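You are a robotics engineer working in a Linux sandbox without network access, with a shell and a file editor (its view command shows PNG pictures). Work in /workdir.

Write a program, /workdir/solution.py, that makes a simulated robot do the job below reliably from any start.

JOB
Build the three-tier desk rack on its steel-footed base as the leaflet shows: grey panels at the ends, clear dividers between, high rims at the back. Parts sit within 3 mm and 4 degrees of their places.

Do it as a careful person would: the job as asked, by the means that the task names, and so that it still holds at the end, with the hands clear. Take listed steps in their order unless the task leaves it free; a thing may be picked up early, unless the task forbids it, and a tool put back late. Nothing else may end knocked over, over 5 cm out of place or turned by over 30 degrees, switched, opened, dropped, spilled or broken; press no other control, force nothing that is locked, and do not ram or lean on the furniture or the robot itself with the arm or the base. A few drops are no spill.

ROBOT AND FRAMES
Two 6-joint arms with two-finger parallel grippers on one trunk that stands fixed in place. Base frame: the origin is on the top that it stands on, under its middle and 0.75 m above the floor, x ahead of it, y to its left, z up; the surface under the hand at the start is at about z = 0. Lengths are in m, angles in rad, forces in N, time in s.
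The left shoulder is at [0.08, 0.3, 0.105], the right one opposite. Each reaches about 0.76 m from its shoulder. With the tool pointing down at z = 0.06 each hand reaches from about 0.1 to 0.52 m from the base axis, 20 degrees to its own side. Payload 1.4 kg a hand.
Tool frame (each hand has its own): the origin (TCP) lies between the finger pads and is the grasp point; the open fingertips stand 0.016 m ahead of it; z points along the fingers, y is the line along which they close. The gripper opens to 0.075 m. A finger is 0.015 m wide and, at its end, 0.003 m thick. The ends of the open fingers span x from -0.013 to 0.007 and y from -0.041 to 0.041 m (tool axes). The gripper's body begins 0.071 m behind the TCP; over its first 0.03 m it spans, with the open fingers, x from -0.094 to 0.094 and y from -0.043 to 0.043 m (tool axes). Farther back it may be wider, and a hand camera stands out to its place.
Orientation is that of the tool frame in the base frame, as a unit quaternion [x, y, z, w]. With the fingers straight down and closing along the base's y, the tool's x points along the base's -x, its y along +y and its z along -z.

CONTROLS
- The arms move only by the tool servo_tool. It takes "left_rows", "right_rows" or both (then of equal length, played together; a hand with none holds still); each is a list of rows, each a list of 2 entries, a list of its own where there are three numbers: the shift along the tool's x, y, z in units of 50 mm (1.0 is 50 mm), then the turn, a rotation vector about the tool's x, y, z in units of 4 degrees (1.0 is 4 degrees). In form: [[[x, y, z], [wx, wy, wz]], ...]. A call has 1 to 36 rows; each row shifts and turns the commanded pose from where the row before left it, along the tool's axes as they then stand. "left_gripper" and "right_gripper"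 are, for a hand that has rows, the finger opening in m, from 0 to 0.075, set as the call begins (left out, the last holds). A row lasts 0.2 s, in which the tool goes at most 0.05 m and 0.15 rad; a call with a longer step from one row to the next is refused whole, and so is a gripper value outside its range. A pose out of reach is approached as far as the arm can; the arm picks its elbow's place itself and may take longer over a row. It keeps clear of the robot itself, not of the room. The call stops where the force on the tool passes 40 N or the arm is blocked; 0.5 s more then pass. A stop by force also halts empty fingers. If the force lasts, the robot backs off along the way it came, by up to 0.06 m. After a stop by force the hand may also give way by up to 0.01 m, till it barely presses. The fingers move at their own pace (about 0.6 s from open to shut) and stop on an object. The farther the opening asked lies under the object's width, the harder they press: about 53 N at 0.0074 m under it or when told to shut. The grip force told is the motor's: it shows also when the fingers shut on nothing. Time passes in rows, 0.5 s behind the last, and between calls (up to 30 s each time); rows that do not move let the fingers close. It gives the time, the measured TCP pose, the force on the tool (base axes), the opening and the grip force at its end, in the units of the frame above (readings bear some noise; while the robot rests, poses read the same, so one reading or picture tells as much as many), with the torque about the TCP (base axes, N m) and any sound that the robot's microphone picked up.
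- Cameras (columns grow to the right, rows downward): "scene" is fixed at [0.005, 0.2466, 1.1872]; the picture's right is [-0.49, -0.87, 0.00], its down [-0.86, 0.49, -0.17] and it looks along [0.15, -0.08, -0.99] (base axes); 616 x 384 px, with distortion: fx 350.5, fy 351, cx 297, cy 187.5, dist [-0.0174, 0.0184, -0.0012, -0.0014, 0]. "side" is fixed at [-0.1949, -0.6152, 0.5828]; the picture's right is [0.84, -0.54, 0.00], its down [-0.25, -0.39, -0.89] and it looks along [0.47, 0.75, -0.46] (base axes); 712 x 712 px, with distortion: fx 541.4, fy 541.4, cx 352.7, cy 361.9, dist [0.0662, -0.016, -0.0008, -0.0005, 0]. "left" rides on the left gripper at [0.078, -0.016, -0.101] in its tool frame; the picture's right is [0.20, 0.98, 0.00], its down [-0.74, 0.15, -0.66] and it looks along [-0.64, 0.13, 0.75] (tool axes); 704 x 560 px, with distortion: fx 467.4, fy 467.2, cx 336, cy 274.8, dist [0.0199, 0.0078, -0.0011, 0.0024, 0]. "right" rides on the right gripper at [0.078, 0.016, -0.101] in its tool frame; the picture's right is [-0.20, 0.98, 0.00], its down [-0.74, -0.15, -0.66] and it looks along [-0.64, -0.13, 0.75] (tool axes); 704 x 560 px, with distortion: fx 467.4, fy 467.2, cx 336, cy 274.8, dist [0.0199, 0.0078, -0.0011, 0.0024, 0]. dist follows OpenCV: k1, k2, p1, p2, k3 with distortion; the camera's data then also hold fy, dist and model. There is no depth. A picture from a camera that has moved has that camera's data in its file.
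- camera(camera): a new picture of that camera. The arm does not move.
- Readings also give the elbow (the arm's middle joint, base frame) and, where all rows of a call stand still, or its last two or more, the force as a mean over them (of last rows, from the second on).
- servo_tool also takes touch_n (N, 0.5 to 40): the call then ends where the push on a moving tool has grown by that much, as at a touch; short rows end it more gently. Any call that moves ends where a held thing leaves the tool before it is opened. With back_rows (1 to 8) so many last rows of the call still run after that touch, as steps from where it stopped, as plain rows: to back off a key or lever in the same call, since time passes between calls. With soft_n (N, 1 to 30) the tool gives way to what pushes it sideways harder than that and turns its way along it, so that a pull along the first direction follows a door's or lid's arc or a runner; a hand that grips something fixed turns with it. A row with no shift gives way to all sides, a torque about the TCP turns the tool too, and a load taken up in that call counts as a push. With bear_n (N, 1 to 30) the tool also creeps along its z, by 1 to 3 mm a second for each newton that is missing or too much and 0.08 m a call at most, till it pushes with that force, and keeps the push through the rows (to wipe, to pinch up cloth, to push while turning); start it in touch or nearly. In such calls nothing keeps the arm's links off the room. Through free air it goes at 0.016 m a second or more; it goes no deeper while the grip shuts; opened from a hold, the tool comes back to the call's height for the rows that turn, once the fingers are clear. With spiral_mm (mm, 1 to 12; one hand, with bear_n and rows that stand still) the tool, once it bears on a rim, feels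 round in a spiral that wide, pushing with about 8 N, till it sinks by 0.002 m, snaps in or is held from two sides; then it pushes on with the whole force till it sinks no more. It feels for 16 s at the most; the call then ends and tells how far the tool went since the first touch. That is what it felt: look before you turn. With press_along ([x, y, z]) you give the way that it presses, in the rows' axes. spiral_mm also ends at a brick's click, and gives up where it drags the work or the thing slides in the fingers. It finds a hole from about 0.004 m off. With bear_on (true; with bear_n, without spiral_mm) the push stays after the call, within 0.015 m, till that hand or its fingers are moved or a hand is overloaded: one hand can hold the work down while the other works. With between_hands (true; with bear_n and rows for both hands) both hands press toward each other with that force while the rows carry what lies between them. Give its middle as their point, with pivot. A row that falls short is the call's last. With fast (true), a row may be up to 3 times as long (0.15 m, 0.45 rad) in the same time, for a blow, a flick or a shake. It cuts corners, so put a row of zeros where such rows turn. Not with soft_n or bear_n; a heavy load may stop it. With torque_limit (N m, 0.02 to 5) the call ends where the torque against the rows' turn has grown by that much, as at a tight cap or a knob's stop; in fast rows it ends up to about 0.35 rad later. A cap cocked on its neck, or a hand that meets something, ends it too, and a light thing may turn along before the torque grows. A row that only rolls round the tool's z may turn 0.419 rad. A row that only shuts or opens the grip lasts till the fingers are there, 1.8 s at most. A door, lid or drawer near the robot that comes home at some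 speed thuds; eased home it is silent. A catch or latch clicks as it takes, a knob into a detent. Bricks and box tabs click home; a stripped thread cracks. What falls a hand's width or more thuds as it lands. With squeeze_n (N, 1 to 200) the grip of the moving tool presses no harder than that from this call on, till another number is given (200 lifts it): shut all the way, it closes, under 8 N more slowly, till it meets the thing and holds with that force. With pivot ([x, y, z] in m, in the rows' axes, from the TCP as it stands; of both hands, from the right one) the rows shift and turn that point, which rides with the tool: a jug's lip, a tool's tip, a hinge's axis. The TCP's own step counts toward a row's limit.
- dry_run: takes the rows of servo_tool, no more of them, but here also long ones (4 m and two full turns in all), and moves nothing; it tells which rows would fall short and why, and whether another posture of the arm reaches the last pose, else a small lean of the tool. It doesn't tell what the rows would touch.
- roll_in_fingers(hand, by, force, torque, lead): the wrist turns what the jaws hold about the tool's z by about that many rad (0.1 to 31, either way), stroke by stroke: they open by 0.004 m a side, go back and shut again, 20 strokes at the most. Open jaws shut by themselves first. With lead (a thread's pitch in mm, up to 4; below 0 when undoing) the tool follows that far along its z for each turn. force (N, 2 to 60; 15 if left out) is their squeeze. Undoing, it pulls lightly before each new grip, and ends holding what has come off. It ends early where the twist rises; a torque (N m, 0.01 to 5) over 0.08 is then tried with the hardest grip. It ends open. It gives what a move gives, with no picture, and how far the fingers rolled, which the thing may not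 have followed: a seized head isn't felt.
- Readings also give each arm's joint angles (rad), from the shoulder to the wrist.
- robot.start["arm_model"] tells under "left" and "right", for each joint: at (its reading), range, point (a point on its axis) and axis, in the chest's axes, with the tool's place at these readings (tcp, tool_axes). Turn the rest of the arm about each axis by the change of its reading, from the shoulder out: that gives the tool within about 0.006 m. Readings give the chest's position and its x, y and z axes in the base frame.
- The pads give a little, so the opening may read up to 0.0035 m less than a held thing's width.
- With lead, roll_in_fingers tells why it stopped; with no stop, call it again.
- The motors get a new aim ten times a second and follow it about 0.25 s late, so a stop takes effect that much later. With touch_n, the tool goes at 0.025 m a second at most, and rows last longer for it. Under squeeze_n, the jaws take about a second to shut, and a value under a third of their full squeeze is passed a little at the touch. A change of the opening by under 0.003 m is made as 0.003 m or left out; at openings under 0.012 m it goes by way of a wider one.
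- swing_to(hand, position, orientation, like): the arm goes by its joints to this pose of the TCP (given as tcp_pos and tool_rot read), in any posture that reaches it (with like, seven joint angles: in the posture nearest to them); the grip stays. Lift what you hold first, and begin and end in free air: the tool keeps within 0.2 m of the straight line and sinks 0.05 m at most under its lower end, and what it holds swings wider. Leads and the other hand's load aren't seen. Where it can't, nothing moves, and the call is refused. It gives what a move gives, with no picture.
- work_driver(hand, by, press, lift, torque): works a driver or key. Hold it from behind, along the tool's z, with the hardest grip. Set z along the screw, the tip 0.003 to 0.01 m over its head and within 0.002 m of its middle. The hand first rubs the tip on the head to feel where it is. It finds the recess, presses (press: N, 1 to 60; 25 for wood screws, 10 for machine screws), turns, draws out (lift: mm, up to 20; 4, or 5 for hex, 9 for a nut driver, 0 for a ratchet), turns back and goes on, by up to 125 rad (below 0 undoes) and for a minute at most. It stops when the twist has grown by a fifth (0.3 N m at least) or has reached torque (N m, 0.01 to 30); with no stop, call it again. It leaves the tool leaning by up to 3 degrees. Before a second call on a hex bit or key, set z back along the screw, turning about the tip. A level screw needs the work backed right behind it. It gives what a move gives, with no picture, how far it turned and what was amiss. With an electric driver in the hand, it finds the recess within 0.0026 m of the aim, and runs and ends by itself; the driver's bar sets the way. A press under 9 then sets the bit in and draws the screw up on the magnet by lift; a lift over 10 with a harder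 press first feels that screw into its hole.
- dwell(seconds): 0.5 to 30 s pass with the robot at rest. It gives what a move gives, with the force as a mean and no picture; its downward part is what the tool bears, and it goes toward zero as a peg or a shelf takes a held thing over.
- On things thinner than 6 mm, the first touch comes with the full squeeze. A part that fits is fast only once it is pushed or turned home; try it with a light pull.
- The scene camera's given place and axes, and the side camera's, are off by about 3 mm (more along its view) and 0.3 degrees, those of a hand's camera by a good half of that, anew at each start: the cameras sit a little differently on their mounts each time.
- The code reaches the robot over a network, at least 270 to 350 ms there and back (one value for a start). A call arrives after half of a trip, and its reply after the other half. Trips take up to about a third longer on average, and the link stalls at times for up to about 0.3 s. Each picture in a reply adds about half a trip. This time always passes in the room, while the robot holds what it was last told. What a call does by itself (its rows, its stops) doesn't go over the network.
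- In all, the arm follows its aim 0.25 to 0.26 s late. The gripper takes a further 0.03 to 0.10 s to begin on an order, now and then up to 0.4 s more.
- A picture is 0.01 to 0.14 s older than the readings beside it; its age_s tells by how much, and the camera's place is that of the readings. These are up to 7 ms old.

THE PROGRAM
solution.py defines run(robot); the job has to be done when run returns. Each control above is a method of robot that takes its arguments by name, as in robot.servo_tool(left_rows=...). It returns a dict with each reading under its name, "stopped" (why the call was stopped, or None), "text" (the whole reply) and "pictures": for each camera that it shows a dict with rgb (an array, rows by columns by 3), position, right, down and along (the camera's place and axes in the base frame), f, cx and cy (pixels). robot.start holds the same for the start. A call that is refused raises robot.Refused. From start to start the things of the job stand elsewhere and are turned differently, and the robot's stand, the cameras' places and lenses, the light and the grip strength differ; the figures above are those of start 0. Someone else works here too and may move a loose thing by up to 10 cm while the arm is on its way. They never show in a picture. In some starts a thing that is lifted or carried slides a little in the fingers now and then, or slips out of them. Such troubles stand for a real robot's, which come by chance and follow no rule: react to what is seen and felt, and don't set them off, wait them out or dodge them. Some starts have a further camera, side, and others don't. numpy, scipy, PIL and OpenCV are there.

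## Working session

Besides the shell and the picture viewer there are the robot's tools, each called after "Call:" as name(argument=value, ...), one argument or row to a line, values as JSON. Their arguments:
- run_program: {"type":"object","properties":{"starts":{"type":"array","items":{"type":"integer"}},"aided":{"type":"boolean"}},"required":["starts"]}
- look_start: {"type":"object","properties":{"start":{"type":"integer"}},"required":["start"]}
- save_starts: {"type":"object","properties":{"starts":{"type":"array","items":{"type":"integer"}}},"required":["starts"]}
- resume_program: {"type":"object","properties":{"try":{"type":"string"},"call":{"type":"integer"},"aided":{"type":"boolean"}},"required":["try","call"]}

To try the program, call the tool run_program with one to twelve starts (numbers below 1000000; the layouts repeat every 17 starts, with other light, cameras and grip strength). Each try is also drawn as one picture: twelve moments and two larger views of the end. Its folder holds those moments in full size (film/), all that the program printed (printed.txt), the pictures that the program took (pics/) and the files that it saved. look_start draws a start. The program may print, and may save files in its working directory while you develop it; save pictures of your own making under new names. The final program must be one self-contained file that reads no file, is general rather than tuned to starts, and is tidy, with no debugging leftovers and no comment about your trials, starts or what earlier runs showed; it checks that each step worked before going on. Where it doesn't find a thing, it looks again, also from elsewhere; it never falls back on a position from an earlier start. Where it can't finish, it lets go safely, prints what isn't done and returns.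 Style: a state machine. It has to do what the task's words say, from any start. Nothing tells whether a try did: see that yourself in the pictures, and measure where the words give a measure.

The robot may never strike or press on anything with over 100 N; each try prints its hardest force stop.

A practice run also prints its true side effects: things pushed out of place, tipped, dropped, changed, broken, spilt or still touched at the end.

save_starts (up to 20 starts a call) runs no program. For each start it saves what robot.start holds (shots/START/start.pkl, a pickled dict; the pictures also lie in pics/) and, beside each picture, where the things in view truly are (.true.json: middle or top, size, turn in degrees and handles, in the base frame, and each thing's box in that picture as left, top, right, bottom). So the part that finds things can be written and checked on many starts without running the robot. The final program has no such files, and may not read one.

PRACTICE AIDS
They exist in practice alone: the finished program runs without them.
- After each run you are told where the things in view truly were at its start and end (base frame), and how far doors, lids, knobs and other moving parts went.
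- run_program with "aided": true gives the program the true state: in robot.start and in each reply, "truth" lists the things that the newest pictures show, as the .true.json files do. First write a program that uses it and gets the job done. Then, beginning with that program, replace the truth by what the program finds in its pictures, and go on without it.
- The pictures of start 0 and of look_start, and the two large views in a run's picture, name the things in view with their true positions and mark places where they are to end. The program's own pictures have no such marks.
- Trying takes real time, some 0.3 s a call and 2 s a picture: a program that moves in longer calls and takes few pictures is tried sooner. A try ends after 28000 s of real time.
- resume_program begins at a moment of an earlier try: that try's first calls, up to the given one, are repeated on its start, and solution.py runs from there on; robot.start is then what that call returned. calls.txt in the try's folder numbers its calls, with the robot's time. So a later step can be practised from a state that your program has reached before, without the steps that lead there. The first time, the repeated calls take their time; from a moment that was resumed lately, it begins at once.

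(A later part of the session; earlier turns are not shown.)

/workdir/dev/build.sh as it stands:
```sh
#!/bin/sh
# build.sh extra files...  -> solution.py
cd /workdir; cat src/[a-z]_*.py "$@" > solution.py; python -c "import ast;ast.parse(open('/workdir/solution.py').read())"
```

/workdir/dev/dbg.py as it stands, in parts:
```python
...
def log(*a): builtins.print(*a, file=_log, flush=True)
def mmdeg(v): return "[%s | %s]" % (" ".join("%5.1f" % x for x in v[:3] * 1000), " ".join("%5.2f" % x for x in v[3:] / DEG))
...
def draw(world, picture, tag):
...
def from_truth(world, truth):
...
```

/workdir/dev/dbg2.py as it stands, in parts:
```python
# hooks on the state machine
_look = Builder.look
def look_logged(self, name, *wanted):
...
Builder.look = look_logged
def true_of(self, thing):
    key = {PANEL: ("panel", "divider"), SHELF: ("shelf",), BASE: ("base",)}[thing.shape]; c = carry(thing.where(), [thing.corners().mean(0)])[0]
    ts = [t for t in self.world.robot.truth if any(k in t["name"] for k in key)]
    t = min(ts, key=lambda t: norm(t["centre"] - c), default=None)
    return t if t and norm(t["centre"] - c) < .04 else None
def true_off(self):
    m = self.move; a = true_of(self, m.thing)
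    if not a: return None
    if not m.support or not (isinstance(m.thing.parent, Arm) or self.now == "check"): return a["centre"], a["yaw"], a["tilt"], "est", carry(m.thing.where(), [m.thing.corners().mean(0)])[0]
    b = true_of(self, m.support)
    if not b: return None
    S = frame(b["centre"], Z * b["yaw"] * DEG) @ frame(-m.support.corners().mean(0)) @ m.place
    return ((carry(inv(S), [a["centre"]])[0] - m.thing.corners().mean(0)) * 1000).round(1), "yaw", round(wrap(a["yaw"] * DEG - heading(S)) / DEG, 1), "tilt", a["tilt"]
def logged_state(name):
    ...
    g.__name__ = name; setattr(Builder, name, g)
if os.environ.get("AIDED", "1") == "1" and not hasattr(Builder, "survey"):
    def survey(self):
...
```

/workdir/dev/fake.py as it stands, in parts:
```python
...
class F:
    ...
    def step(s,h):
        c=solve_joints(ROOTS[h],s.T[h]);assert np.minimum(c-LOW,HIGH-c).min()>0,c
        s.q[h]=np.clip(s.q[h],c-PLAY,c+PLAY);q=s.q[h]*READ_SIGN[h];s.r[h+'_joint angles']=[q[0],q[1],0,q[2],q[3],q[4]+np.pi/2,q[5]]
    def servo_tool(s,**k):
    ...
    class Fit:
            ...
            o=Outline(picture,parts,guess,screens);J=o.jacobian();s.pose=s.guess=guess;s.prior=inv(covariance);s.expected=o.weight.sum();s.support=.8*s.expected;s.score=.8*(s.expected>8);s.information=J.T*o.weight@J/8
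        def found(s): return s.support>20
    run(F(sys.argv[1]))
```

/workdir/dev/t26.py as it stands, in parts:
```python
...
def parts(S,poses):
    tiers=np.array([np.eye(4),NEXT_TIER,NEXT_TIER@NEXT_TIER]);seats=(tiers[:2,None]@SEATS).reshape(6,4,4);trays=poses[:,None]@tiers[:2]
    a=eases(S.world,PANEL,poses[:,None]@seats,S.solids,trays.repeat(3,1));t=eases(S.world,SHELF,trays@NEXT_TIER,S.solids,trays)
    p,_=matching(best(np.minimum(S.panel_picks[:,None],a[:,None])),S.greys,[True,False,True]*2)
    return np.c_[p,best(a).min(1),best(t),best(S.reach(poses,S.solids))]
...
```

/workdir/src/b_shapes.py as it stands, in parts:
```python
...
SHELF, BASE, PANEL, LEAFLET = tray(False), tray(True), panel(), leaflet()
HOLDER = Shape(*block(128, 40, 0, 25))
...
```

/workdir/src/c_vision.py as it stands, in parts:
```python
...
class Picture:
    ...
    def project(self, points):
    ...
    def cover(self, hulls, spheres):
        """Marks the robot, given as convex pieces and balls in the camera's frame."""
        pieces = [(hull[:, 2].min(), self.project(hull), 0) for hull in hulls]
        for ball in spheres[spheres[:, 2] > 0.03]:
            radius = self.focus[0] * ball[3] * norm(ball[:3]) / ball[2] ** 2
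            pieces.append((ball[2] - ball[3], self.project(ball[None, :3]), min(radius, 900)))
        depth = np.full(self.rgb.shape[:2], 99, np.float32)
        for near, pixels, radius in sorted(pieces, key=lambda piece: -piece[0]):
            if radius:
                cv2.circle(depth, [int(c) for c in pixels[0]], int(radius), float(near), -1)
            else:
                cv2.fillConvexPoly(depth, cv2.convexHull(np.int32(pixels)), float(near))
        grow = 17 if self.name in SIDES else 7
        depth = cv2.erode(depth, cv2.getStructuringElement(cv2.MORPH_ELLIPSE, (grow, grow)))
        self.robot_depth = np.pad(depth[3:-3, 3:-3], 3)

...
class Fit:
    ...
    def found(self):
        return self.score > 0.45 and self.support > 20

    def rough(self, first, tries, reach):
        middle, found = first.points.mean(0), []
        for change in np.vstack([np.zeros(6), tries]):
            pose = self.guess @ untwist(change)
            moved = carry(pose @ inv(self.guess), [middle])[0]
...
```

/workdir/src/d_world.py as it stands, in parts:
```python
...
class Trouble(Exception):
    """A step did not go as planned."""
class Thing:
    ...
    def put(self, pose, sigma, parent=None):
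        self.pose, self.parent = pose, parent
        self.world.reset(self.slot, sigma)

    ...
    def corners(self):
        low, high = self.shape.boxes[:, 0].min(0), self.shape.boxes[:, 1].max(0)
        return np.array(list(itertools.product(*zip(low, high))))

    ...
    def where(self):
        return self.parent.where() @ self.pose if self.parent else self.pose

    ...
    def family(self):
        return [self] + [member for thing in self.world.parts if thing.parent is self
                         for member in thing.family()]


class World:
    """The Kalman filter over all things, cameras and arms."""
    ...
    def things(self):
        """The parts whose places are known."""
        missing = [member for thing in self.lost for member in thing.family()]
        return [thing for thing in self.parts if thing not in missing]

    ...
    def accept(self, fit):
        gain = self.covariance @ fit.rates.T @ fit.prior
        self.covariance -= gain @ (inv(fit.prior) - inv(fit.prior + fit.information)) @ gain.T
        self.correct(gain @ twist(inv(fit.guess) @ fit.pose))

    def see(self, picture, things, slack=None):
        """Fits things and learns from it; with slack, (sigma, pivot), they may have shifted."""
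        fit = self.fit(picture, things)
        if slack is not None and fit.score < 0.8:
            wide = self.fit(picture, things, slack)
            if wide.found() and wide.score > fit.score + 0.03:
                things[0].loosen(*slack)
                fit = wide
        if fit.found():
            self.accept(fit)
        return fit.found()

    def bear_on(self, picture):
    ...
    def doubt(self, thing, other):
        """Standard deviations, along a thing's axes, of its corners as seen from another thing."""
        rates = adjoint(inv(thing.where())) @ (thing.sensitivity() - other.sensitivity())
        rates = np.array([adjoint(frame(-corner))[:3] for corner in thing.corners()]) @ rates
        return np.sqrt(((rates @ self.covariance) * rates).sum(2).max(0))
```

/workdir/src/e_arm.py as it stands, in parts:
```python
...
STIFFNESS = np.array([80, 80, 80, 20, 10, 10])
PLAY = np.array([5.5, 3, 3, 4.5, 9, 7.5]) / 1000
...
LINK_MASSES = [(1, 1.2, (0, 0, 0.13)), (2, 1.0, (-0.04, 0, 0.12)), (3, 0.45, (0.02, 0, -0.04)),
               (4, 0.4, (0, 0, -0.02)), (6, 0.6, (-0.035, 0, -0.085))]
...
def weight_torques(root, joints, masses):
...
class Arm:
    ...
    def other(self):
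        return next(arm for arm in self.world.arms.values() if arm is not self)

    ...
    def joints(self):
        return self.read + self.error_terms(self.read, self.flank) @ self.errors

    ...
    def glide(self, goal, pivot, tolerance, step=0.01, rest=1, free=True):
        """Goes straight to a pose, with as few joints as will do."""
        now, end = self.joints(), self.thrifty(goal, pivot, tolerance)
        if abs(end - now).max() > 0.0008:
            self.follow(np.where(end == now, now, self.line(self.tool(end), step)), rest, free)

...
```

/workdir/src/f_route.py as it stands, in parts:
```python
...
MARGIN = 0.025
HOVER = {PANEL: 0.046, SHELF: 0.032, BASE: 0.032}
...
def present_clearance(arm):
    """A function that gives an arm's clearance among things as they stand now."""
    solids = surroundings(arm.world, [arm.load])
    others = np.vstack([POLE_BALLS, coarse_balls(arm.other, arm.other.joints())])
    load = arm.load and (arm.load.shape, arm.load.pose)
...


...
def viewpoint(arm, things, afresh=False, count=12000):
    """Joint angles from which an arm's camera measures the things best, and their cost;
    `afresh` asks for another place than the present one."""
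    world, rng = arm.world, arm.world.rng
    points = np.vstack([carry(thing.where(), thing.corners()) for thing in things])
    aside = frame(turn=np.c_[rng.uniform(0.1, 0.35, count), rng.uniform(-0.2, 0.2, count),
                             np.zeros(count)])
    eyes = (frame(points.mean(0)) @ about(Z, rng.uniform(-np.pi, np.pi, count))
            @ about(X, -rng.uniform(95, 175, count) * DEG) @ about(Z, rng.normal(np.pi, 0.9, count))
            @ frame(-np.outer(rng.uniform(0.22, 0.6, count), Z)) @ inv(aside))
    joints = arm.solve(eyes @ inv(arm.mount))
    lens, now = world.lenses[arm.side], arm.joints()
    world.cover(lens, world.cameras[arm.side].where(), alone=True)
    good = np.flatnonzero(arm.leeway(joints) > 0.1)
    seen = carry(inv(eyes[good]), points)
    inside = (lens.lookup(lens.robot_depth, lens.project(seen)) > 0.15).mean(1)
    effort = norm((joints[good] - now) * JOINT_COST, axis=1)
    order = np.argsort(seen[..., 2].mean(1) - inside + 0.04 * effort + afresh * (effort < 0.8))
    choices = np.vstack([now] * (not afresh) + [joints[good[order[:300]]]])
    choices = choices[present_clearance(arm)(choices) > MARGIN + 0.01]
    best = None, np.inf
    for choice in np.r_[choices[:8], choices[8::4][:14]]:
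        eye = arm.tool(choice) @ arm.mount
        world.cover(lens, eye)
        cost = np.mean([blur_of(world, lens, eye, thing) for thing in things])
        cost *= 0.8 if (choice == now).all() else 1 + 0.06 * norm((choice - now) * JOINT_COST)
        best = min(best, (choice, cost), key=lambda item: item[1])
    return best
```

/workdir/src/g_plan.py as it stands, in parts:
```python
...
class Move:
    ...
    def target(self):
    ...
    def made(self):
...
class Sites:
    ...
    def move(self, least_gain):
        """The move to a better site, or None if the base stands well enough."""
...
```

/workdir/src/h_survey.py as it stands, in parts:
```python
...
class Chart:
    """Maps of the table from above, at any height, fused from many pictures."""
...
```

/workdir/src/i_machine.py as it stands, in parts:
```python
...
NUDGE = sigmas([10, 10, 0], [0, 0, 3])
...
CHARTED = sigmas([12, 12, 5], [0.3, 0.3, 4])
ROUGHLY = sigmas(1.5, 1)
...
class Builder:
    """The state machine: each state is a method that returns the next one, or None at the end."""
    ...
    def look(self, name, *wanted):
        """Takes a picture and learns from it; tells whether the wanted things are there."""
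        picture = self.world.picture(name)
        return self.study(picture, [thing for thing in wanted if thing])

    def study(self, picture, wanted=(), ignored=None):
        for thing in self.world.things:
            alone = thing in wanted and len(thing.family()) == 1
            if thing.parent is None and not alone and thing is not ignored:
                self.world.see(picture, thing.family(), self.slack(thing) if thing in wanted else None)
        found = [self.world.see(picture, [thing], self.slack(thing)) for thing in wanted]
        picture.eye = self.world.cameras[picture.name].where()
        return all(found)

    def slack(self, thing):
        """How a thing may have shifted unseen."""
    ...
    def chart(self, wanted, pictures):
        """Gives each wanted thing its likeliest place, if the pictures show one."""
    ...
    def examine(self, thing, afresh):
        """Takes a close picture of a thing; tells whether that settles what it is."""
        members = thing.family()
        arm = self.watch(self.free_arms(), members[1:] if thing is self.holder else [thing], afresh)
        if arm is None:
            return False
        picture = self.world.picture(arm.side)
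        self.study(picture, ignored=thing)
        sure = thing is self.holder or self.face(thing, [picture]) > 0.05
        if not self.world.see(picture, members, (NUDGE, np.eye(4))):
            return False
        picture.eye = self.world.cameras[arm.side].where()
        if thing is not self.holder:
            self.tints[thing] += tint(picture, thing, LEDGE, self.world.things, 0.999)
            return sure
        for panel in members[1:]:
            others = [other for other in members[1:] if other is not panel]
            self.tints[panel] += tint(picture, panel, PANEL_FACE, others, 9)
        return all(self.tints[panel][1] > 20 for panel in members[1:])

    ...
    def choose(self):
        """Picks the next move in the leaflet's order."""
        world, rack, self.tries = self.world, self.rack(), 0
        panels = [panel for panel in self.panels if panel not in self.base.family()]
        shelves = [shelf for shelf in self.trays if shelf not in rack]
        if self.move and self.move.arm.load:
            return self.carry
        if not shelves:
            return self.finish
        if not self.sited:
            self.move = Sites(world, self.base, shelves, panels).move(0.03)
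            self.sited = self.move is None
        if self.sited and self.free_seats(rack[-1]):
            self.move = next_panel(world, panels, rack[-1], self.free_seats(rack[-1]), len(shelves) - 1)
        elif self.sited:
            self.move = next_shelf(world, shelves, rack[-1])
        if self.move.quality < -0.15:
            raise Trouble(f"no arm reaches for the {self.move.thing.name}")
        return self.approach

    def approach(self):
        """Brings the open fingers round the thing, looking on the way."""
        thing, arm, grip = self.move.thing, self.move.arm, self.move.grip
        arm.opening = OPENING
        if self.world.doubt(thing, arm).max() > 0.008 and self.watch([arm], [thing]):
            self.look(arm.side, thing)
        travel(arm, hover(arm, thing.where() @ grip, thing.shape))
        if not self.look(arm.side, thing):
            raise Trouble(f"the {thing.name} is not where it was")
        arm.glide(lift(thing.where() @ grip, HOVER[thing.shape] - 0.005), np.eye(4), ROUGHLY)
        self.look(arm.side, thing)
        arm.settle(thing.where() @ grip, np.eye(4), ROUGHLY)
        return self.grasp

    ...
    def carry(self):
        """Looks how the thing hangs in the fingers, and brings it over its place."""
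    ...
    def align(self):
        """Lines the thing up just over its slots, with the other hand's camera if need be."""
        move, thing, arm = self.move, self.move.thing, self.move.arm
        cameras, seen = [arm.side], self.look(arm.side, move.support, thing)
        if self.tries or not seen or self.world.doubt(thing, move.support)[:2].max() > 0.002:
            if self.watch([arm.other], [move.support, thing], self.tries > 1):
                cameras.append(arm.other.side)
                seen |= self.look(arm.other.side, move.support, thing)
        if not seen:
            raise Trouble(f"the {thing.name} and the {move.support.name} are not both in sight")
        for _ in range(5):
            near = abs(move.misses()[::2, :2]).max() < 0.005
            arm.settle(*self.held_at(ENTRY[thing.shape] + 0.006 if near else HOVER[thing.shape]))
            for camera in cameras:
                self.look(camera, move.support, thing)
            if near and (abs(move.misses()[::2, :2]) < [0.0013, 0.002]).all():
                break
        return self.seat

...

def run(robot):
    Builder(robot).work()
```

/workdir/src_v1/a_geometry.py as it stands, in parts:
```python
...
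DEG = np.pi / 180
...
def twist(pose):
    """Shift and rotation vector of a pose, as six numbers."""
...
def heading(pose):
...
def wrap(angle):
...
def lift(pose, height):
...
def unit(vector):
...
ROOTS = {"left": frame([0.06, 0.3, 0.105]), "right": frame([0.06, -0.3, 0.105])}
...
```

```bash
cd /workdir && python - <<'E'
s=open('src/i_machine.py').read()
s=s.replace('''            alone = thing in wanted and len(thing.family()) == 1
            if thing.parent is None and not alone and thing is not ignored:
                self.world.see(picture, thing.family(), self.slack(thing) if thing in wanted else None)
''','''            family = thing.family()
            if thing.parent is None and thing is not ignored and (family[1:] or thing not in wanted):
                self.world.see(picture, family, self.slack(thing) if set(family) & set(wanted) else None)
''')
s=s.replace('''        if self.move and self.move.arm.load:
            return self.carry
''','''        if self.move and self.move.arm.load:
            return self.carry
        if self.move and self.move.support and self.move.thing.parent is self.move.support:
            if not self.move.made():
                return self.approach
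''')
open('src/i_machine.py','w').write(s)
s=open('dev/dbg2.py').read()
a=s.index('if os.environ.get("AIDED"');b=s.index('def run(robot)')
s=s[:a]+'''for _n in "begin survey identify choose approach grasp carry set_down align seat release check finish recover give_up".split():
    if hasattr(Builder, _n): logged_state(_n)
_find = Chart.find
def find_logged(self, shape, others):
    pose, score = _find(self, shape, others); log("   chart", {SHELF: "tray", BASE: "base", HOLDER: "holder", LEAFLET: "leaflet"}.get(shape), len(self.views), "views %.2f" % score, pose[:2, 3].round(3), round(heading(pose) / DEG))
    return pose, score
Chart.find = find_logged
_face = Builder.face
def face_logged(self, thing, pictures):
    r = _face(self, thing, pictures); log("   face margin %.2f heading %.0f" % (r, heading(thing.pose) / DEG)); return r
Builder.face = face_logged
_identify = Builder.identify
def identify(self):
    r = _identify(self)
    log("   tints", [(t.name[:5], round(a / max(n, 1), 2), int(n)) for t, (a, n) in self.tints.items()])
    for t in self.trays + [self.holder, self.leaflet]: log("   found", t.name, t.where()[:3, 3].round(4), round(heading(t.where()) / DEG, 1))
    return None if SURVEY_ONLY else r
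Builder.identify = identify
SURVEY_ONLY = False
'''+s[b:]
a=s.index('_look = Builder.look');b=s.index('def true_of(')
s=s[:a]+'''_study = Builder.study
def study_logged(self, picture, wanted=(), ignored=None):
    r = _study(self, picture, wanted, ignored)
    draw(self.world, picture, self.now + " " + " ".join(t.name for t in wanted)); m = self.move
    if m and m.thing in wanted:
        if isinstance(m.thing.parent, Arm) or self.now == "check":
            log("   -> off", mmdeg(twist(inv(m.target()) @ m.thing.where())), "doubt", (self.world.doubt(m.thing, m.support) * 1000).round(1) if m.support else "", "in hand", mmdeg(twist(m.thing.pose @ m.grip)) if self.now != "check" else "", "true", true_off(self))
        else: log("   -> rel", mmdeg(twist(inv(m.thing.where() @ m.grip) @ m.arm.where())), "doubt", (self.world.doubt(m.thing, m.arm) * 1000).round(1), "true", true_off(self))
    return r
Builder.study = study_logged
'''+s[b:]
s=s.replace("ts = [t for t in self.world.robot.truth if","ts = [t for t in self.world.robot.truth or [] if").replace('round(wrap(a["yaw"] * DEG - heading(S)) / DEG, 1)','round(float(wrap(a["yaw"] * DEG - heading(S)) / DEG), 1)').replace('return ((carry(inv(S), [a["centre"]])[0] - m.thing.corners().mean(0)) * 1000).round(1),','return ((carry(inv(S), [a["centre"]])[0] - m.thing.corners().mean(0)) * 1000).round(1).tolist(),').replace('m.thing.corners().mean(0)])[0]\n    b =','m.thing.corners().mean(0)])[0].round(3).tolist()\n    b =')
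open('dev/dbg2.py','w').write(s)
s=open('dev/fake.py').read()
s=s.replace("s.q[h]=np.clip(s.q[h],c-PLAY,c+PLAY)","P=PLAY+.18*abs(weight_torques(ROOTS[h],c,LINK_MASSES))/STIFFNESS;s.q[h]=np.clip(s.q[h],c-P,c+P)")
s=s.replace("    run(F(sys.argv[1]))",'''    def chart(self,wanted,pictures):
        w=World(self.world.robot);base,shelves,holder,panels=from_truth(w,w.robot.start['truth']);self.world.lost=[]
        for t,u in zip(self.trays+[self.holder,self.leaflet],[base]+shelves+[holder,w.parts[3]]): t.put(u.pose,CHARTED)
    Builder.chart=chart;Builder.face=lambda *a:1
    def tint(picture,thing,*a):
        i=thing.world.parts.index(thing);return np.array([i not in (1,2,6,9),1])*100
    run(F(sys.argv[1]))''')
open('dev/fake.py','w').write(s)
E
dev/build.sh dev/dbg.py dev/dbg2.py && cd dev && export OMP_NUM_THREADS=1 OPENBLAS_NUM_THREADS=1 && (python fake.py 3 > /tmp/a 2>&1 & python fake.py 14 > /tmp/b 2>&1; wait; for f in /tmp/a /tmp/b; do grep -E "^####|!!|Error|Trace|line |built|Not done|Setback" $f | head -30; grep "^==" $f | tail -1; done)
```

```text
#### move base by left lean 0 grip [0.    0.049 0.046] q 0.30 to [0.306 0.199 0.008] 139 on None
#### move clear divider by right lean 60 grip [-0.    -0.029  0.026] q 0.26 to [0.334 0.175 0.069] -41 on base
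!! TROUBLE the clear divider does not sit well
Setback in check: the clear divider does not sit well
#### move clear divider by right lean 60 grip [-0.    -0.029  0.026] q 0.26 to [0.334 0.175 0.069] -41 on base
!! TROUBLE the clear divider does not sit well
Setback in check: the clear divider does not sit well
#### move clear divider by right lean 60 grip [-0.    -0.029  0.026] q 0.26 to [0.334 0.175 0.069] -41 on base
!! TROUBLE the clear divider does not sit well
Setback in check: the clear divider does not sit well
#### move clear divider by right lean 60 grip [-0.    -0.029  0.026] q 0.26 to [0.334 0.175 0.069] -41 on base
!! TROUBLE the clear divider does not sit well
Setback in check: the clear divider does not sit well
#### move clear divider by right lean 60 grip [-0.    -0.029  0.026] q 0.26 to [0.334 0.175 0.069] -41 on base
!! TROUBLE the clear divider does not sit well
Setback in check: the clear divider does not sit well
#### move clear divider by right lean 60 grip [-0.    -0.029  0.026] q 0.26 to [0.334 0.175 0.069] -41 on base
!! TROUBLE the clear divider does not sit well
Setback in check: the clear divider does not sit well
#### move clear divider by right lean 60 grip [-0.    -0.029  0.026] q 0.26 to [0.334 0.175 0.069] -41 on base
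!! TROUBLE the clear divider does not sit well
Setback in check: the clear divider does not sit well
#### move clear divider by right lean 60 grip [-0.    -0.029  0.026] q 0.26 to [0.334 0.175 0.069] -41 on base
!! TROUBLE the clear divider does not sit well
Setback in check: the clear divider does not sit well
#### move clear divider by right lean 60 grip [-0.    -0.029  0.026] q 0.26 to [0.334 0.175 0.069] -41 on base
!! TROUBLE the clear divider does not sit well
Setback in check: the clear divider does not sit well
#### move clear divider by right lean 60 grip [-0.    -0.029  0.026] q 0.26 to [0.334 0.175 0.069] -41 on base
!! TROUBLE the clear divider does not sit well
== give_up  #1337 t2233 real 169
#### move base by right lean 10 grip [0.    0.049 0.046] q 0.15 to [ 0.365 -0.14   0.008] 69 on None
#### move grey panel by right lean 60 grip [-0.    -0.029  0.026] q 0.26 to [ 0.413 -0.028  0.069] -110 on base
!! TROUBLE the grey panel does not sit well
Setback in check: the grey panel does not sit well
#### move grey panel by right lean 60 grip [-0.    -0.029  0.026] q 0.26 to [ 0.413 -0.028  0.069] -110 on base
!! TROUBLE the grey panel does not sit well
Setback in check: the grey panel does not sit well
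#### move grey panel by right lean 60 grip [-0.    -0.029  0.026] q 0.26 to [ 0.413 -0.028  0.069] -110 on base
!! TROUBLE the grey panel does not sit well
Setback in check: the grey panel does not sit well
#### move grey panel by right lean 60 grip [-0.    -0.029  0.026] q 0.26 to [ 0.413 -0.028  0.069] -110 on base
!! TROUBLE the grey panel does not sit well
Setback in check: the grey panel does not sit well
#### move grey panel by right lean 60 grip [-0.    -0.029  0.026] q 0.26 to [ 0.413 -0.028  0.069] -110 on base
!! TROUBLE the grey panel does not sit well
Setback in check: the grey panel does not sit well
#### move grey panel by right lean 60 grip [-0.    -0.029  0.026] q 0.26 to [ 0.413 -0.028  0.069] -110 on base
!! TROUBLE the grey panel does not sit well
Setback in check: the grey panel does not sit well
#### move grey panel by right lean 60 grip [-0.    -0.029  0.026] q 0.26 to [ 0.413 -0.028  0.069] -110 on base
!! TROUBLE the grey panel does not sit well
Setback in check: the grey panel does not sit well
#### move grey panel by right lean 60 grip [-0.    -0.029  0.026] q 0.26 to [ 0.413 -0.028  0.069] -110 on base
!! TROUBLE the grey panel does not sit well
Setback in check: the grey panel does not sit well
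#### move grey panel by right lean 60 grip [-0.    -0.029  0.026] q 0.26 to [ 0.413 -0.028  0.069] -110 on base
!! TROUBLE the grey panel does not sit well
Setback in check: the grey panel does not sit well
#### move grey panel by right lean 60 grip [-0.    -0.029  0.026] q 0.26 to [ 0.413 -0.028  0.069] -110 on base
!! TROUBLE the grey panel does not sit well
== give_up  #1346 t2659 real 175
```

```bash
cd /workdir && python - <<'E'
s=open('dev/fake.py').read()
s=s.replace("    run(F(sys.argv[1]))",'''    _chk=Builder.check
    def check(self):
        if self.move.support: self.move.thing.pose=self.move.place
        return _chk(self)
    Builder.check=check
    run(F(sys.argv[1]))''')
open('dev/fake.py','w').write(s)
E
cat > dev/fk.sh <<'E'
#!/bin/bash
cd /workdir/dev; export OMP_NUM_THREADS=1 OPENBLAS_NUM_THREADS=1
printf '%s\n' "$@" | xargs -P2 -I{} sh -c 'python fake.py {} > /tmp/fk{} 2>&1'
for n in "$@"; do f=/tmp/fk$n; echo "$n: $(grep -c '^####' $f) moves; $(grep '^==' $f | tail -1); $(grep -E '^!!|Error|built|Not done' $f | sort | uniq -c | tr -s ' ' | tr '\n' ';')"; done
E
chmod +x dev/fk.sh; dev/fk.sh 0 1 3 14 9 5 10 7
```

```text
0: 10 moves; == finish  #247 t530 real 30;  1 The rack is built.;
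1: 6 moves; == give_up  #212 t417 real 28;  12 !! TROUBLE the grey panel and the shelf are not both in sight; 1 Not done.;
3: 9 moves; == finish  #239 t485 real 33;  1 The rack is built.;
14: 11 moves; == finish  #263 t556 real 39;  1 The rack is built.;
9: 10 moves; == finish  #245 t537 real 40;  1 The rack is built.;
5: 7 moves; == give_up  #229 t467 real 34;  12 !! TROUBLE the grey panel and the shelf are not both in sight; 1 Not done.;
10: 11 moves; == give_up  #266 t551 real 74;  9 !! TROUBLE the left arm cannot reach; 1 !! TROUBLE the shelf and the shelf are not both in sight; 2 !! TROUBLE the shelf is not where it should be; 1 Not done.;
7: 9 moves; == finish  #233 t472 real 34;  1 The rack is built.;
```

```bash
cd /workdir && awk '/TROUBLE/{exit} {print}' /tmp/fk1 | tail -32 | cut -c1-190; echo; awk '/TROUBLE/{exit} {print}' /tmp/fk10 | tail -22 | cut -c1-190
```

```text
   #137 t298 r n6 at [ 0.2136 -0.115   0.081 ] miss [ -0.0  -0.0  -0.0 | -0.01  0.00  0.00] dq [0 0 0 0 0 0] F [0.0, 0.0, 0.2] w 0.0280
== grasp  #137 t298 real 19
   #139 t304 r n13 at [ 0.2137 -0.1146  0.1516] miss [  0.1   0.4   0.6 |  0.18 -0.04 -0.00] dq [ 0 -1 -1 -1  0  0] F [0.0, 0.0, 0.2] w 0.0057
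== carry  #139 t304 real 19
   #140 fit right base       x5 score 0.80 sup  159/ 199 d [ -0.0   0.0   0.0 | -0.00 -0.00 -0.00] 0.0s
   #140 fit right shelf      x1 score 0.00 sup    0/   0 d [  0.0   0.0   0.0 |  0.00  0.00 -0.00] 0.0s
   #140 fit right holder     x3 score 0.80 sup  148/ 185 d [  0.0   0.0   0.0 |  0.00  0.00  0.00] 0.0s
   #140 fit right leaflet    x1 score 0.00 sup    1/   2 d [ -0.0   0.0   0.0 | -0.00  0.00 -0.00] 0.0s
   #140 fit right grey panel x1 score 0.80 sup   77/  96 d [  0.0   0.0   0.0 | -0.00 -0.00 -0.00] 0.0s
   -> off [231.9 -134.9 -45.2 |  0.09  0.13 -52.65] doubt [0.9 2.  2.3] in hand [  0.0   0.0  -0.1 |  0.00  0.03 -0.00] true None
   route right corners 4 gaps [37. 32.] goal [ 1.61 -0.04  1.59  0.66 -0.58 -0.39] 0.4s
   #141 t309 r n17 at [0.123  0.1107 0.2699] miss [  0.3   0.6   3.0 |  0.63 -0.04 -0.09] dq [ 0 -3 -2 -6 -2  0] F [0.0, 0.0, 0.2] w 0.0057
== align  #141 t309 real 20
   #142 fit right base       x5 score 0.00 sup    0/   0 d [  0.0   0.0  -0.0 | -0.00  0.00 -0.00] 0.0s
   #142 fit right base       x5 score 0.00 sup    0/   0 d [  0.0   0.0  -0.0 | -0.00  0.00 -0.00] 0.0s
   #142 fit right shelf      x1 score 0.80 sup  101/ 127 d [  0.0   0.0   0.0 | -0.00  0.00  0.00] 0.0s
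   #142 fit right holder     x3 score 0.00 sup    0/   0 d [  0.0   0.0   0.0 | -0.00  0.00 -0.00] 0.0s
   #142 fit right leaflet    x1 score 0.00 sup    0/   0 d [ -0.0  -0.0  -0.0 | -0.00 -0.00  0.00] 0.0s
   #142 fit right shelf      x1 score 0.00 sup    0/   0 d [  0.0  -0.0   0.0 |  0.00  0.00 -0.00] 0.0s
   #142 fit right shelf      x1 score 0.00 sup    0/   0 d [  0.0  -0.0   0.0 |  0.00  0.00 -0.00] 0.0s
   #142 fit right grey panel x1 score 0.80 sup   77/  96 d [  0.0   0.0   0.0 |  0.00 -0.00  0.00] 0.0s
   -> off [ -0.3   0.9  73.3 |  0.53  0.35 -0.09] doubt [1.4 2.2 2.6] in hand [  0.0   0.0  -0.1 |  0.00  0.03 -0.00] true None
   #143 fit left  base       x5 score 0.00 sup    0/   0 d [  0.0   0.0   0.0 | -0.00 -0.00 -0.00] 0.0s
   #143 fit left  base       x5 score 0.00 sup    0/   0 d [  0.0   0.0   0.0 | -0.00 -0.00 -0.00] 0.0s
   #143 fit left  shelf      x1 score 0.80 sup  559/ 699 d [  0.0  -0.0   0.0 |  0.00 -0.00  0.00] 0.0s
   #143 fit left  holder     x3 score 0.00 sup    0/   0 d [  0.0   0.0   0.0 | -0.00  0.00 -0.00] 0.0s
   #143 fit left  leaflet    x1 score 0.00 sup    0/   0 d [  0.0   0.0   0.0 |  0.00  0.00 -0.00] 0.0s
   #143 fit left  shelf      x1 score 0.00 sup    0/   0 d [  0.0   0.0   0.0 | -0.00 -0.00 -0.00] 0.0s
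   #143 fit left  shelf      x1 score 0.00 sup    0/   0 d [  0.0   0.0   0.0 | -0.00 -0.00 -0.00] 0.0s
   #143 fit left  grey panel x1 score 0.00 sup    0/   0 d [  0.0   0.0   0.0 |  0.00 -0.00 -0.00] 0.0s
   #143 fit left  grey panel x1 score 0.00 sup    0/   0 d [  0.0   0.0   0.0 |  0.00 -0.00 -0.00] 0.0s
   -> off [ -0.3   0.9  73.3 |  0.53  0.35 -0.09] doubt [1.4 2.2 2.6] in hand [  0.0   0.0  -0.1 |  0.00  0.03 -0.00] true None

   -> off [  6.6 316.6 -134.4 | -0.97 -1.25 93.53] doubt [2.3 2.3 2.9] in hand [  0.2   0.0  -0.3 | -0.00  0.12  0.00] true None
   #237 t507 r n6 at [ 0.2703 -0.3775  0.3305] miss [ -0.6   1.0  -1.8 |  0.47  0.42  0.10] dq [0 2 1 9 2 0] F [0.5, -0.5, 0.1] w 0.0280
   route left corners 4 gaps [76. 34.] goal [-1.2   0.39  0.73  1.32  0.24  0.27] 1.5s
   #238 t514 l n23 at [ 0.2436 -0.0995  0.3079] miss [  0.1  -1.9   8.2 | -1.88 -0.43  0.12] dq [  0  -9  -9 -14  -2   5] F [-0.8, -0.4, -0.2] w 0.0057
== align  #238 t514 real 36
   #239 fit left  base       x8 score 0.00 sup    0/   0 d [  0.0  -0.0   0.0 |  0.00 -0.00 -0.00] 0.0s
   #239 fit left  base       x8 score 0.00 sup    0/   0 d [  0.0  -0.0   0.0 |  0.00 -0.00 -0.00] 0.0s
   #239 fit left  holder     x1 score 0.00 sup    0/   0 d [ -0.0  -0.0  -0.0 |  0.00 -0.00  0.00] 0.0s
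   #239 fit left  leaflet    x1 score 0.80 sup    9/  12 d [  0.0   0.0   0.0 |  0.00 -0.00 -0.00] 0.0s
   #239 fit left  shelf      x1 score 0.00 sup    0/   0 d [  0.0  -0.0   0.0 | -0.00 -0.00 -0.00] 0.0s
   #239 fit left  shelf      x1 score 0.00 sup    0/   0 d [  0.0  -0.0   0.0 | -0.00 -0.00 -0.00] 0.0s
   #239 fit left  shelf      x1 score 0.80 sup  682/ 853 d [  0.0   0.0   0.0 |  0.00 -0.00 -0.00] 0.0s
   -> off [  2.9  -1.9  50.6 | -0.93 -1.68  0.12] doubt [2.2 2.9 3.7] in hand [  0.2   0.0  -0.3 | -0.00  0.12  0.00] true None
   #240 fit right base       x8 score 0.00 sup    0/   0 d [  0.0   0.0   0.0 |  0.00  0.00 -0.00] 0.0s
   #240 fit right base       x8 score 0.00 sup    0/   0 d [  0.0   0.0   0.0 |  0.00  0.00 -0.00] 0.0s
   #240 fit right holder     x1 score 0.80 sup  152/ 190 d [ -0.0   0.0   0.0 |  0.00 -0.00 -0.00] 0.0s
   #240 fit right leaflet    x1 score 0.80 sup   67/  84 d [ -0.0   0.0   0.0 |  0.00  0.00 -0.00] 0.0s
   #240 fit right shelf      x1 score 0.00 sup    0/   0 d [ -0.0   0.0   0.0 | -0.00 -0.00  0.00] 0.0s
   #240 fit right shelf      x1 score 0.00 sup    0/   0 d [ -0.0   0.0   0.0 | -0.00 -0.00  0.00] 0.0s
   #240 fit right shelf      x1 score 0.00 sup    0/   0 d [ -0.0   0.0   0.0 | -0.00  0.00 -0.00] 0.0s
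   #240 fit right shelf      x1 score 0.00 sup    0/   0 d [ -0.0   0.0   0.0 | -0.00  0.00 -0.00] 0.0s
   -> off [  2.9  -1.9  50.6 | -0.93 -1.68  0.12] doubt [2.2 2.9 3.7] in hand [  0.2   0.0  -0.3 | -0.00  0.12  0.00] true None
```

```bash
cd /workdir && python - <<'E'
s=open('src/c_vision.py').read()
a=s.index('        pieces = [(hull[:, 2].min()');b=s.index('        grow = 17')
s=s[:a]+'''        pieces = [(hull[:, 2].min(), hull) for hull in hulls]
        angles = np.arange(12)[:, None] * np.pi / 6
        for centre, radius in zip(spheres[:, :3], spheres[:, 3]):
            across = unit(np.cross(centre, Z + 0.01 * X))
            rim = centre + 1.04 * radius * (np.cos(angles) * across
                                            + np.sin(angles) * unit(np.cross(centre, across)))
            if unit(rim)[:, 2].max() > 0.6:
                pieces.append((centre[2] - radius, np.maximum(unit(rim), [-1, -1, 0.1])))
        depth = np.full(self.rgb.shape[:2], 99, np.float32)
        for near, points in sorted(pieces, key=lambda piece: -piece[0]):
            cv2.fillConvexPoly(depth, cv2.convexHull(np.int32(self.project(points))), float(near))
'''+s[b:]
open('src/c_vision.py','w').write(s)
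s=open('dev/dbg.py').read()
s+='''_viewpoint = viewpoint
def viewpoint(arm, things, *a, **k):
    t = time.time(); j, c = _viewpoint(arm, things, *a, **k)
    log("   viewpoint", arm.side, [x.name for x in things][:2], "cost %.2f" % (c * 1000), None if j is None else j.round(2), "%.1fs" % (time.time() - t)); return j, c
'''
open('dev/dbg.py','w').write(s)
E
dev/build.sh dev/dbg.py dev/dbg2.py; dev/fk.sh 1 10 5 0; grep -h viewpoint /tmp/fk1 /tmp/fk10 | head -40
```

```text
1: 6 moves; == give_up  #212 t417 real 38;  12 !! TROUBLE the grey panel and the shelf are not both in sight; 1 Not done.;
10: 11 moves; == give_up  #266 t551 real 65;  9 !! TROUBLE the left arm cannot reach; 1 !! TROUBLE the shelf and the shelf are not both in sight; 2 !! TROUBLE the shelf is not where it should be; 1 Not done.;
5: 7 moves; == give_up  #230 t477 real 34;  12 !! TROUBLE the grey panel and the shelf are not both in sight; 1 Not done.;
0: 10 moves; == finish  #247 t530 real 31;  1 The rack is built.;
   viewpoint left ['shelf'] cost 0.26 [-1.01 -0.3   2.11  1.1   0.08  1.28] 0.6s
   viewpoint right ['shelf'] cost 0.27 [ 1.02  0.39  1.32  1.28  0.25 -0.51] 0.6s
   viewpoint left ['shelf'] cost 0.30 [ 1.54 -0.64  2.4   1.06 -0.46 -1.04] 0.6s
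   viewpoint right ['shelf'] cost 1.52 [0.94 0.75 1.2  0.37 0.86 1.34] 0.2s
   viewpoint left ['shelf'] cost 0.31 [ 0.37  0.12  1.63  1.1  -0.21 -0.34] 0.5s
   viewpoint right ['shelf'] cost 0.61 [ 1.09  0.91  0.62  0.94 -0.12  0.55] 0.7s
   viewpoint left ['panel', 'panel'] cost 2.24 [-0.94  0.47  1.18  1.07 -0.46  0.79] 1.1s
   viewpoint right ['panel', 'panel'] cost 2.64 [-0.29 -0.45  2.19  1.31  0.53 -1.54] 0.8s
   viewpoint right ['base'] cost 0.97 [ 1.35 -0.33  1.6   1.21  0.03 -1.07] 0.5s
   viewpoint left ['shelf', 'grey panel'] cost 8.96 [ 0.3  -0.59  1.66  1.35 -0.21  1.7 ] 0.0s
   viewpoint left ['shelf'] cost 0.25 [-0.51 -0.12  1.68  1.4  -0.5   1.44] 0.2s
   viewpoint left ['shelf', 'grey panel'] cost 8.96 [ 0.3  -0.6   1.65  1.35 -0.2   1.7 ] 0.0s
   viewpoint left ['shelf'] cost 0.32 [-0.53 -0.22  1.72  1.25 -0.42  1.67] 0.2s
   viewpoint left ['shelf', 'grey panel'] cost 8.96 [ 0.3  -0.6   1.65  1.35 -0.2   1.7 ] 0.1s
   viewpoint left ['shelf'] cost 0.22 [-0.73 -0.15  1.6   1.41 -0.19  1.73] 0.3s
   viewpoint left ['shelf', 'grey panel'] cost 8.96 [ 0.3  -0.6   1.65  1.35 -0.2   1.7 ] 0.1s
   viewpoint left ['shelf'] cost 0.27 [-0.59 -0.13  1.67  1.43 -0.42 -1.54] 0.2s
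   viewpoint left ['shelf', 'grey panel'] cost 8.96 [ 0.3  -0.6   1.65  1.35 -0.2   1.7 ] 0.0s
   viewpoint left ['shelf'] cost 0.26 [-0.58 -0.14  1.66  1.39 -0.39  1.55] 0.2s
   viewpoint left ['shelf', 'grey panel'] cost 8.96 [ 0.3  -0.6   1.65  1.35 -0.2   1.7 ] 0.0s
   viewpoint left ['shelf'] cost 0.24 [-0.61 -0.08  1.65  1.41 -0.43  1.45] 0.3s
   viewpoint left ['shelf', 'grey panel'] cost 8.96 [ 0.3  -0.6   1.65  1.35 -0.2   1.7 ] 0.1s
   viewpoint left ['shelf'] cost 0.28 [-0.74 -0.2   1.58  1.38 -0.19  1.74] 0.4s
   viewpoint left ['shelf', 'grey panel'] cost 8.96 [ 0.3  -0.6   1.65  1.35 -0.2   1.7 ] 0.1s
   viewpoint left ['shelf'] cost 0.24 [-0.75 -0.16  1.64  1.3  -0.19  1.62] 0.4s
   viewpoint left ['shelf', 'grey panel'] cost 8.96 [ 0.3  -0.6   1.65  1.35 -0.2   1.7 ] 0.1s
   viewpoint left ['shelf'] cost 0.25 [-0.8  -0.15  1.57  1.34 -0.08  1.91] 0.4s
   viewpoint left ['shelf', 'grey panel'] cost 8.96 [ 0.3  -0.6   1.65  1.35 -0.2   1.7 ] 0.1s
   viewpoint left ['shelf'] cost 0.25 [-0.79 -0.13  1.54  1.41 -0.13  1.84] 0.4s
   viewpoint left ['shelf', 'grey panel'] cost 8.96 [ 0.3  -0.6   1.65  1.35 -0.2   1.7 ] 0.1s
   viewpoint left ['shelf'] cost 0.43 [-0.57 -0.27  1.57  1.41 -0.26  1.85] 0.2s
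   viewpoint left ['shelf', 'grey panel'] cost 8.96 [ 0.3  -0.6   1.65  1.35 -0.2   1.7 ] 0.1s
   viewpoint left ['shelf'] cost 0.41 [-1.23 -0.33  2.35  0.31 -0.14 -0.46] 0.6s
   viewpoint right ['shelf'] cost 0.28 [ 1.5   0.07  1.84  1.4  -0.42 -0.02] 0.6s
   viewpoint left ['shelf'] cost 0.22 [-0.52  0.05  1.84  1.42 -0.12  0.46] 0.6s
   viewpoint right ['shelf'] cost 0.32 [ 0.86  0.18  1.67  0.87  0.62 -0.43] 0.9s
   viewpoint left ['shelf'] cost 0.29 [-0.34  0.67  0.86  1.43 -0.25  0.25] 0.8s
   viewpoint right ['shelf'] cost 0.35 [ 0.65  0.44  1.33  0.81  0.07 -0.22] 0.9s
   viewpoint left ['panel', 'panel'] cost 3.20 [-1.1   0.78  0.83  0.73 -0.38  0.93] 1.1s
   viewpoint right ['panel', 'panel'] cost 2.43 [-0.91 -0.16  1.66  1.4   0.14 -1.93] 1.0s
```

```bash
cd /workdir && python - <<'E'
s=open('src/c_vision.py').read()
s=s.replace('''        return self.score > 0.45 and self.support > 20
''','''        return self.score > 0.45 and self.support > 20

    def missing(self):
        """Whether the shapes should have been plain to see, and are not."""
        return self.expected > 60 and not self.found()
''')
open('src/c_vision.py','w').write(s)
s=open('src/d_world.py').read()
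s=s.replace('''            self.accept(fit)
        return fit.found()
''','''            self.accept(fit)
        return fit
''')
open('src/d_world.py','w').write(s)
s=open('src/f_route.py').read()
s=s.replace('''    choices = np.vstack([now] * (not afresh) + [joints[good[order[:300]]]])
    choices = choices[present_clearance(arm)(choices) > MARGIN + 0.01]
''','''    choices, gaps = now[None][afresh:], present_clearance(arm)
    for batch in np.array_split(joints[good[order]], 8):
        if len(choices) < 40 and len(batch):
            choices = np.r_[choices, batch[gaps(batch) > MARGIN + 0.01]]
''')
open('src/f_route.py','w').write(s)
s=open('src/i_machine.py').read()
s=s.replace('''        """Takes a picture and learns from it; tells whether the wanted things are there."""
        picture = self.world.picture(name)
        return self.study(picture, [thing for thing in wanted if thing])
''','''        """Takes a picture and learns from it; tells whether it shows the wanted things."""
        return all(fit.found() for fit in self.study(self.world.picture(name), wanted))

    def expect(self, name, *wanted):
        """The same, but it is a setback if one of them is plainly not there."""
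        fits = self.study(self.world.picture(name), wanted)
        for thing, fit in zip(wanted, fits):
            if fit.missing():
                raise Trouble(f"the {thing.name} is not where it was")
        return all(fit.found() for fit in fits)
''')
s=s.replace('''        found = [self.world.see(picture, [thing], self.slack(thing)) for thing in wanted]
        picture.eye = self.world.cameras[picture.name].where()
        return all(found)''','''        fits = [self.world.see(picture, [thing], self.slack(thing)) for thing in wanted if thing]
        picture.eye = self.world.cameras[picture.name].where()
        return fits''')
s=s.replace("if not self.world.see(picture, members, (NUDGE, np.eye(4))):","if not self.world.see(picture, members, (NUDGE, np.eye(4))).found():")
s=s.replace('''        if not self.look(arm.side, thing):
            raise Trouble(f"the {thing.name} is not where it was")
        arm.glide(lift(thing.where() @ grip, HOVER[thing.shape] - 0.005), np.eye(4), ROUGHLY)
        self.look(arm.side, thing)
''','''        self.expect(arm.side, thing)
        arm.glide(lift(thing.where() @ grip, HOVER[thing.shape] - 0.005), np.eye(4), ROUGHLY)
        self.expect(arm.side, thing)
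''')
s=s.replace("cameras, seen = [arm.side], self.look(arm.side, move.support, thing)","cameras, seen = [arm.side], self.expect(arm.side, move.support, thing)")
s=s.replace('''                seen |= self.look(arm.other.side, move.support, thing)
        if not seen:
            raise Trouble(f"the {thing.name} and the {move.support.name} are not both in sight")
''','''                self.expect(arm.other.side, move.support, thing)
''')
open('src/i_machine.py','w').write(s)
E
dev/build.sh dev/dbg.py dev/dbg2.py; dev/fk.sh 1 10 5 0 2 4 8 11 12 13;  grep -h viewpoint /tmp/fk1 /tmp/fk10 | grep -v "'shelf'\] cost 0"| head -20
```

```text
1: 1 moves; == approach  #30 t72 real 20;  1 AttributeError: 'Fit' object has no attribute 'missing';
10: 1 moves; == approach  #32 t80 real 19;  1 AttributeError: 'Fit' object has no attribute 'missing';
5: 1 moves; == approach  #30 t68 real 20;  1 AttributeError: 'Fit' object has no attribute 'missing';
0: 1 moves; == approach  #30 t72 real 16;  1 AttributeError: 'Fit' object has no attribute 'missing';
2: 1 moves; == approach  #30 t66 real 10;  1 AttributeError: 'Fit' object has no attribute 'missing';
4: 1 moves; == approach  #30 t68 real 14;  1 AttributeError: 'Fit' object has no attribute 'missing';
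8: 1 moves; == approach  #31 t67 real 13;  1 AttributeError: 'Fit' object has no attribute 'missing';
11: 1 moves; == approach  #31 t69 real 13;  1 AttributeError: 'Fit' object has no attribute 'missing';
12: 1 moves; == approach  #30 t67 real 16;  1 AttributeError: 'Fit' object has no attribute 'missing';
13: 1 moves; == approach  #30 t72 real 12;  1 AttributeError: 'Fit' object has no attribute 'missing';
   viewpoint right ['shelf'] cost 1.52 [0.94 0.75 1.2  0.37 0.86 1.34] 0.4s
   viewpoint left ['panel', 'panel'] cost 2.24 [-0.94  0.47  1.18  1.07 -0.46  0.79] 0.9s
   viewpoint right ['panel', 'panel'] cost 2.64 [-0.29 -0.45  2.19  1.31  0.53 -1.54] 0.8s
   viewpoint right ['base'] cost 0.39 [ 1.6   0.29  1.6   0.97 -0.63 -1.34] 0.7s
   viewpoint left ['panel', 'panel'] cost 3.20 [-1.1   0.78  0.83  0.73 -0.38  0.93] 0.6s
   viewpoint right ['panel', 'panel'] cost 2.43 [-0.91 -0.16  1.66  1.4   0.14 -1.93] 0.5s
```

```bash
cd /workdir && sed -i 's/        def found(s): return s.support>20/        def found(s): return s.support>20\n        def missing(s): return False/' dev/fake.py; dev/fk.sh 1 10 5 0 2 4 8 11 12 13;  grep -h viewpoint /tmp/fk1 /tmp/fk10 | grep -v "'shelf'\] cost 0"| head -20
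```

```text
1: 1 moves; == check  #48 t121 real 20;  1 AttributeError: 'NoneType' object has no attribute 'name';
10: 1 moves; == check  #48 t118 real 16;  1 AttributeError: 'NoneType' object has no attribute 'name';
5: 1 moves; == check  #47 t108 real 16;  1 AttributeError: 'NoneType' object has no attribute 'name';
0: 1 moves; == check  #46 t105 real 14;  1 AttributeError: 'NoneType' object has no attribute 'name';
2: 1 moves; == check  #46 t102 real 12;  1 AttributeError: 'NoneType' object has no attribute 'name';
4: 1 moves; == check  #46 t100 real 13;  1 AttributeError: 'NoneType' object has no attribute 'name';
8: 1 moves; == check  #47 t100 real 14;  1 AttributeError: 'NoneType' object has no attribute 'name';
11: 1 moves; == check  #47 t101 real 12;  1 AttributeError: 'NoneType' object has no attribute 'name';
12: 1 moves; == check  #46 t103 real 20;  1 AttributeError: 'NoneType' object has no attribute 'name';
13: 1 moves; == check  #48 t119 real 18;  1 AttributeError: 'NoneType' object has no attribute 'name';
   viewpoint right ['shelf'] cost 1.52 [0.94 0.75 1.2  0.37 0.86 1.34] 0.2s
   viewpoint left ['panel', 'panel'] cost 2.24 [-0.94  0.47  1.18  1.07 -0.46  0.79] 0.7s
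   viewpoint right ['panel', 'panel'] cost 2.64 [-0.29 -0.45  2.19  1.31  0.53 -1.54] 0.5s
   viewpoint right ['base'] cost 0.39 [ 1.6   0.29  1.6   0.97 -0.63 -1.34] 0.5s
   viewpoint left ['panel', 'panel'] cost 3.20 [-1.1   0.78  0.83  0.73 -0.38  0.93] 0.5s
   viewpoint right ['panel', 'panel'] cost 2.43 [-0.91 -0.16  1.66  1.4   0.14 -1.93] 0.5s
```

```bash
cd /workdir && sed -i 's/" ".join(t.name for t in wanted))/" ".join(t.name for t in wanted if t))/' dev/dbg2.py; dev/build.sh dev/dbg.py dev/dbg2.py; dev/fk.sh 1 10 5 0 2 4 8 11 12 13;  grep -h viewpoint /tmp/fk1 /tmp/fk10 | grep -v "'shelf'\] cost 0"| head -20
```

```text
1: 9 moves; == finish  #217 t449 real 46;  1 The rack is built.;
10: 11 moves; == finish  #253 t534 real 45;  1 The rack is built.;
5: 9 moves; == finish  #212 t437 real 35;  1 The rack is built.;
0: 10 moves; == finish  #243 t499 real 39;  1 The rack is built.;
2: 10 moves; == finish  #254 t495 real 42;  1 The rack is built.;
4: 9 moves; == finish  #218 t437 real 40;  1 The rack is built.;
8: 10 moves; == finish  #251 t515 real 43;  1 The rack is built.;
11: 9 moves; == finish  #237 t467 real 41;  1 The rack is built.;
12: 9 moves; == finish  #210 t428 real 39;  1 The rack is built.;
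13: 9 moves; == finish  #226 t478 real 46;  1 The rack is built.;
   viewpoint right ['shelf'] cost 1.52 [0.94 0.75 1.2  0.37 0.86 1.34] 0.4s
   viewpoint left ['panel', 'panel'] cost 2.24 [-0.94  0.47  1.18  1.07 -0.46  0.79] 1.1s
   viewpoint right ['panel', 'panel'] cost 2.64 [-0.29 -0.45  2.19  1.31  0.53 -1.54] 0.7s
   viewpoint right ['base'] cost 0.39 [ 1.6   0.29  1.6   0.97 -0.63 -1.34] 0.9s
   viewpoint left ['shelf', 'grey panel'] cost 8.96 [ 0.3  -0.59  1.66  1.35 -0.21  1.7 ] 0.1s
   viewpoint left ['grey panel'] cost 6.82 [ 0.3  -0.59  1.66  1.35 -0.21  1.7 ] 0.1s
   viewpoint right ['grey panel'] cost 2.19 [ 1.61 -0.04  1.62  0.64 -0.59 -0.39] 0.8s
   viewpoint left ['shelf', 'clear divider'] cost 0.79 [-0.78 -0.7   1.8   1.35 -0.17  1.37] 0.8s
   viewpoint right ['shelf', 'shelf'] cost 1.34 [ 1.86 -0.37  1.72  1.3  -0.82 -0.88] 0.8s
   viewpoint left ['panel', 'panel'] cost 3.20 [-1.1   0.78  0.83  0.73 -0.38  0.93] 0.7s
   viewpoint right ['panel', 'panel'] cost 2.43 [-0.91 -0.16  1.66  1.4   0.14 -1.93] 0.9s
   viewpoint right ['base', 'shelf'] cost 4.80 [ 0.19 -0.78  2.04  1.38  0.46 -1.34] 0.1s
   viewpoint right ['shelf', 'shelf'] cost 11.11 [-0.7  -0.6   1.65  1.36  0.2  -1.7 ] 0.1s
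   viewpoint right ['shelf'] cost 11.11 [-0.7  -0.6   1.65  1.36  0.2  -1.7 ] 0.1s
```

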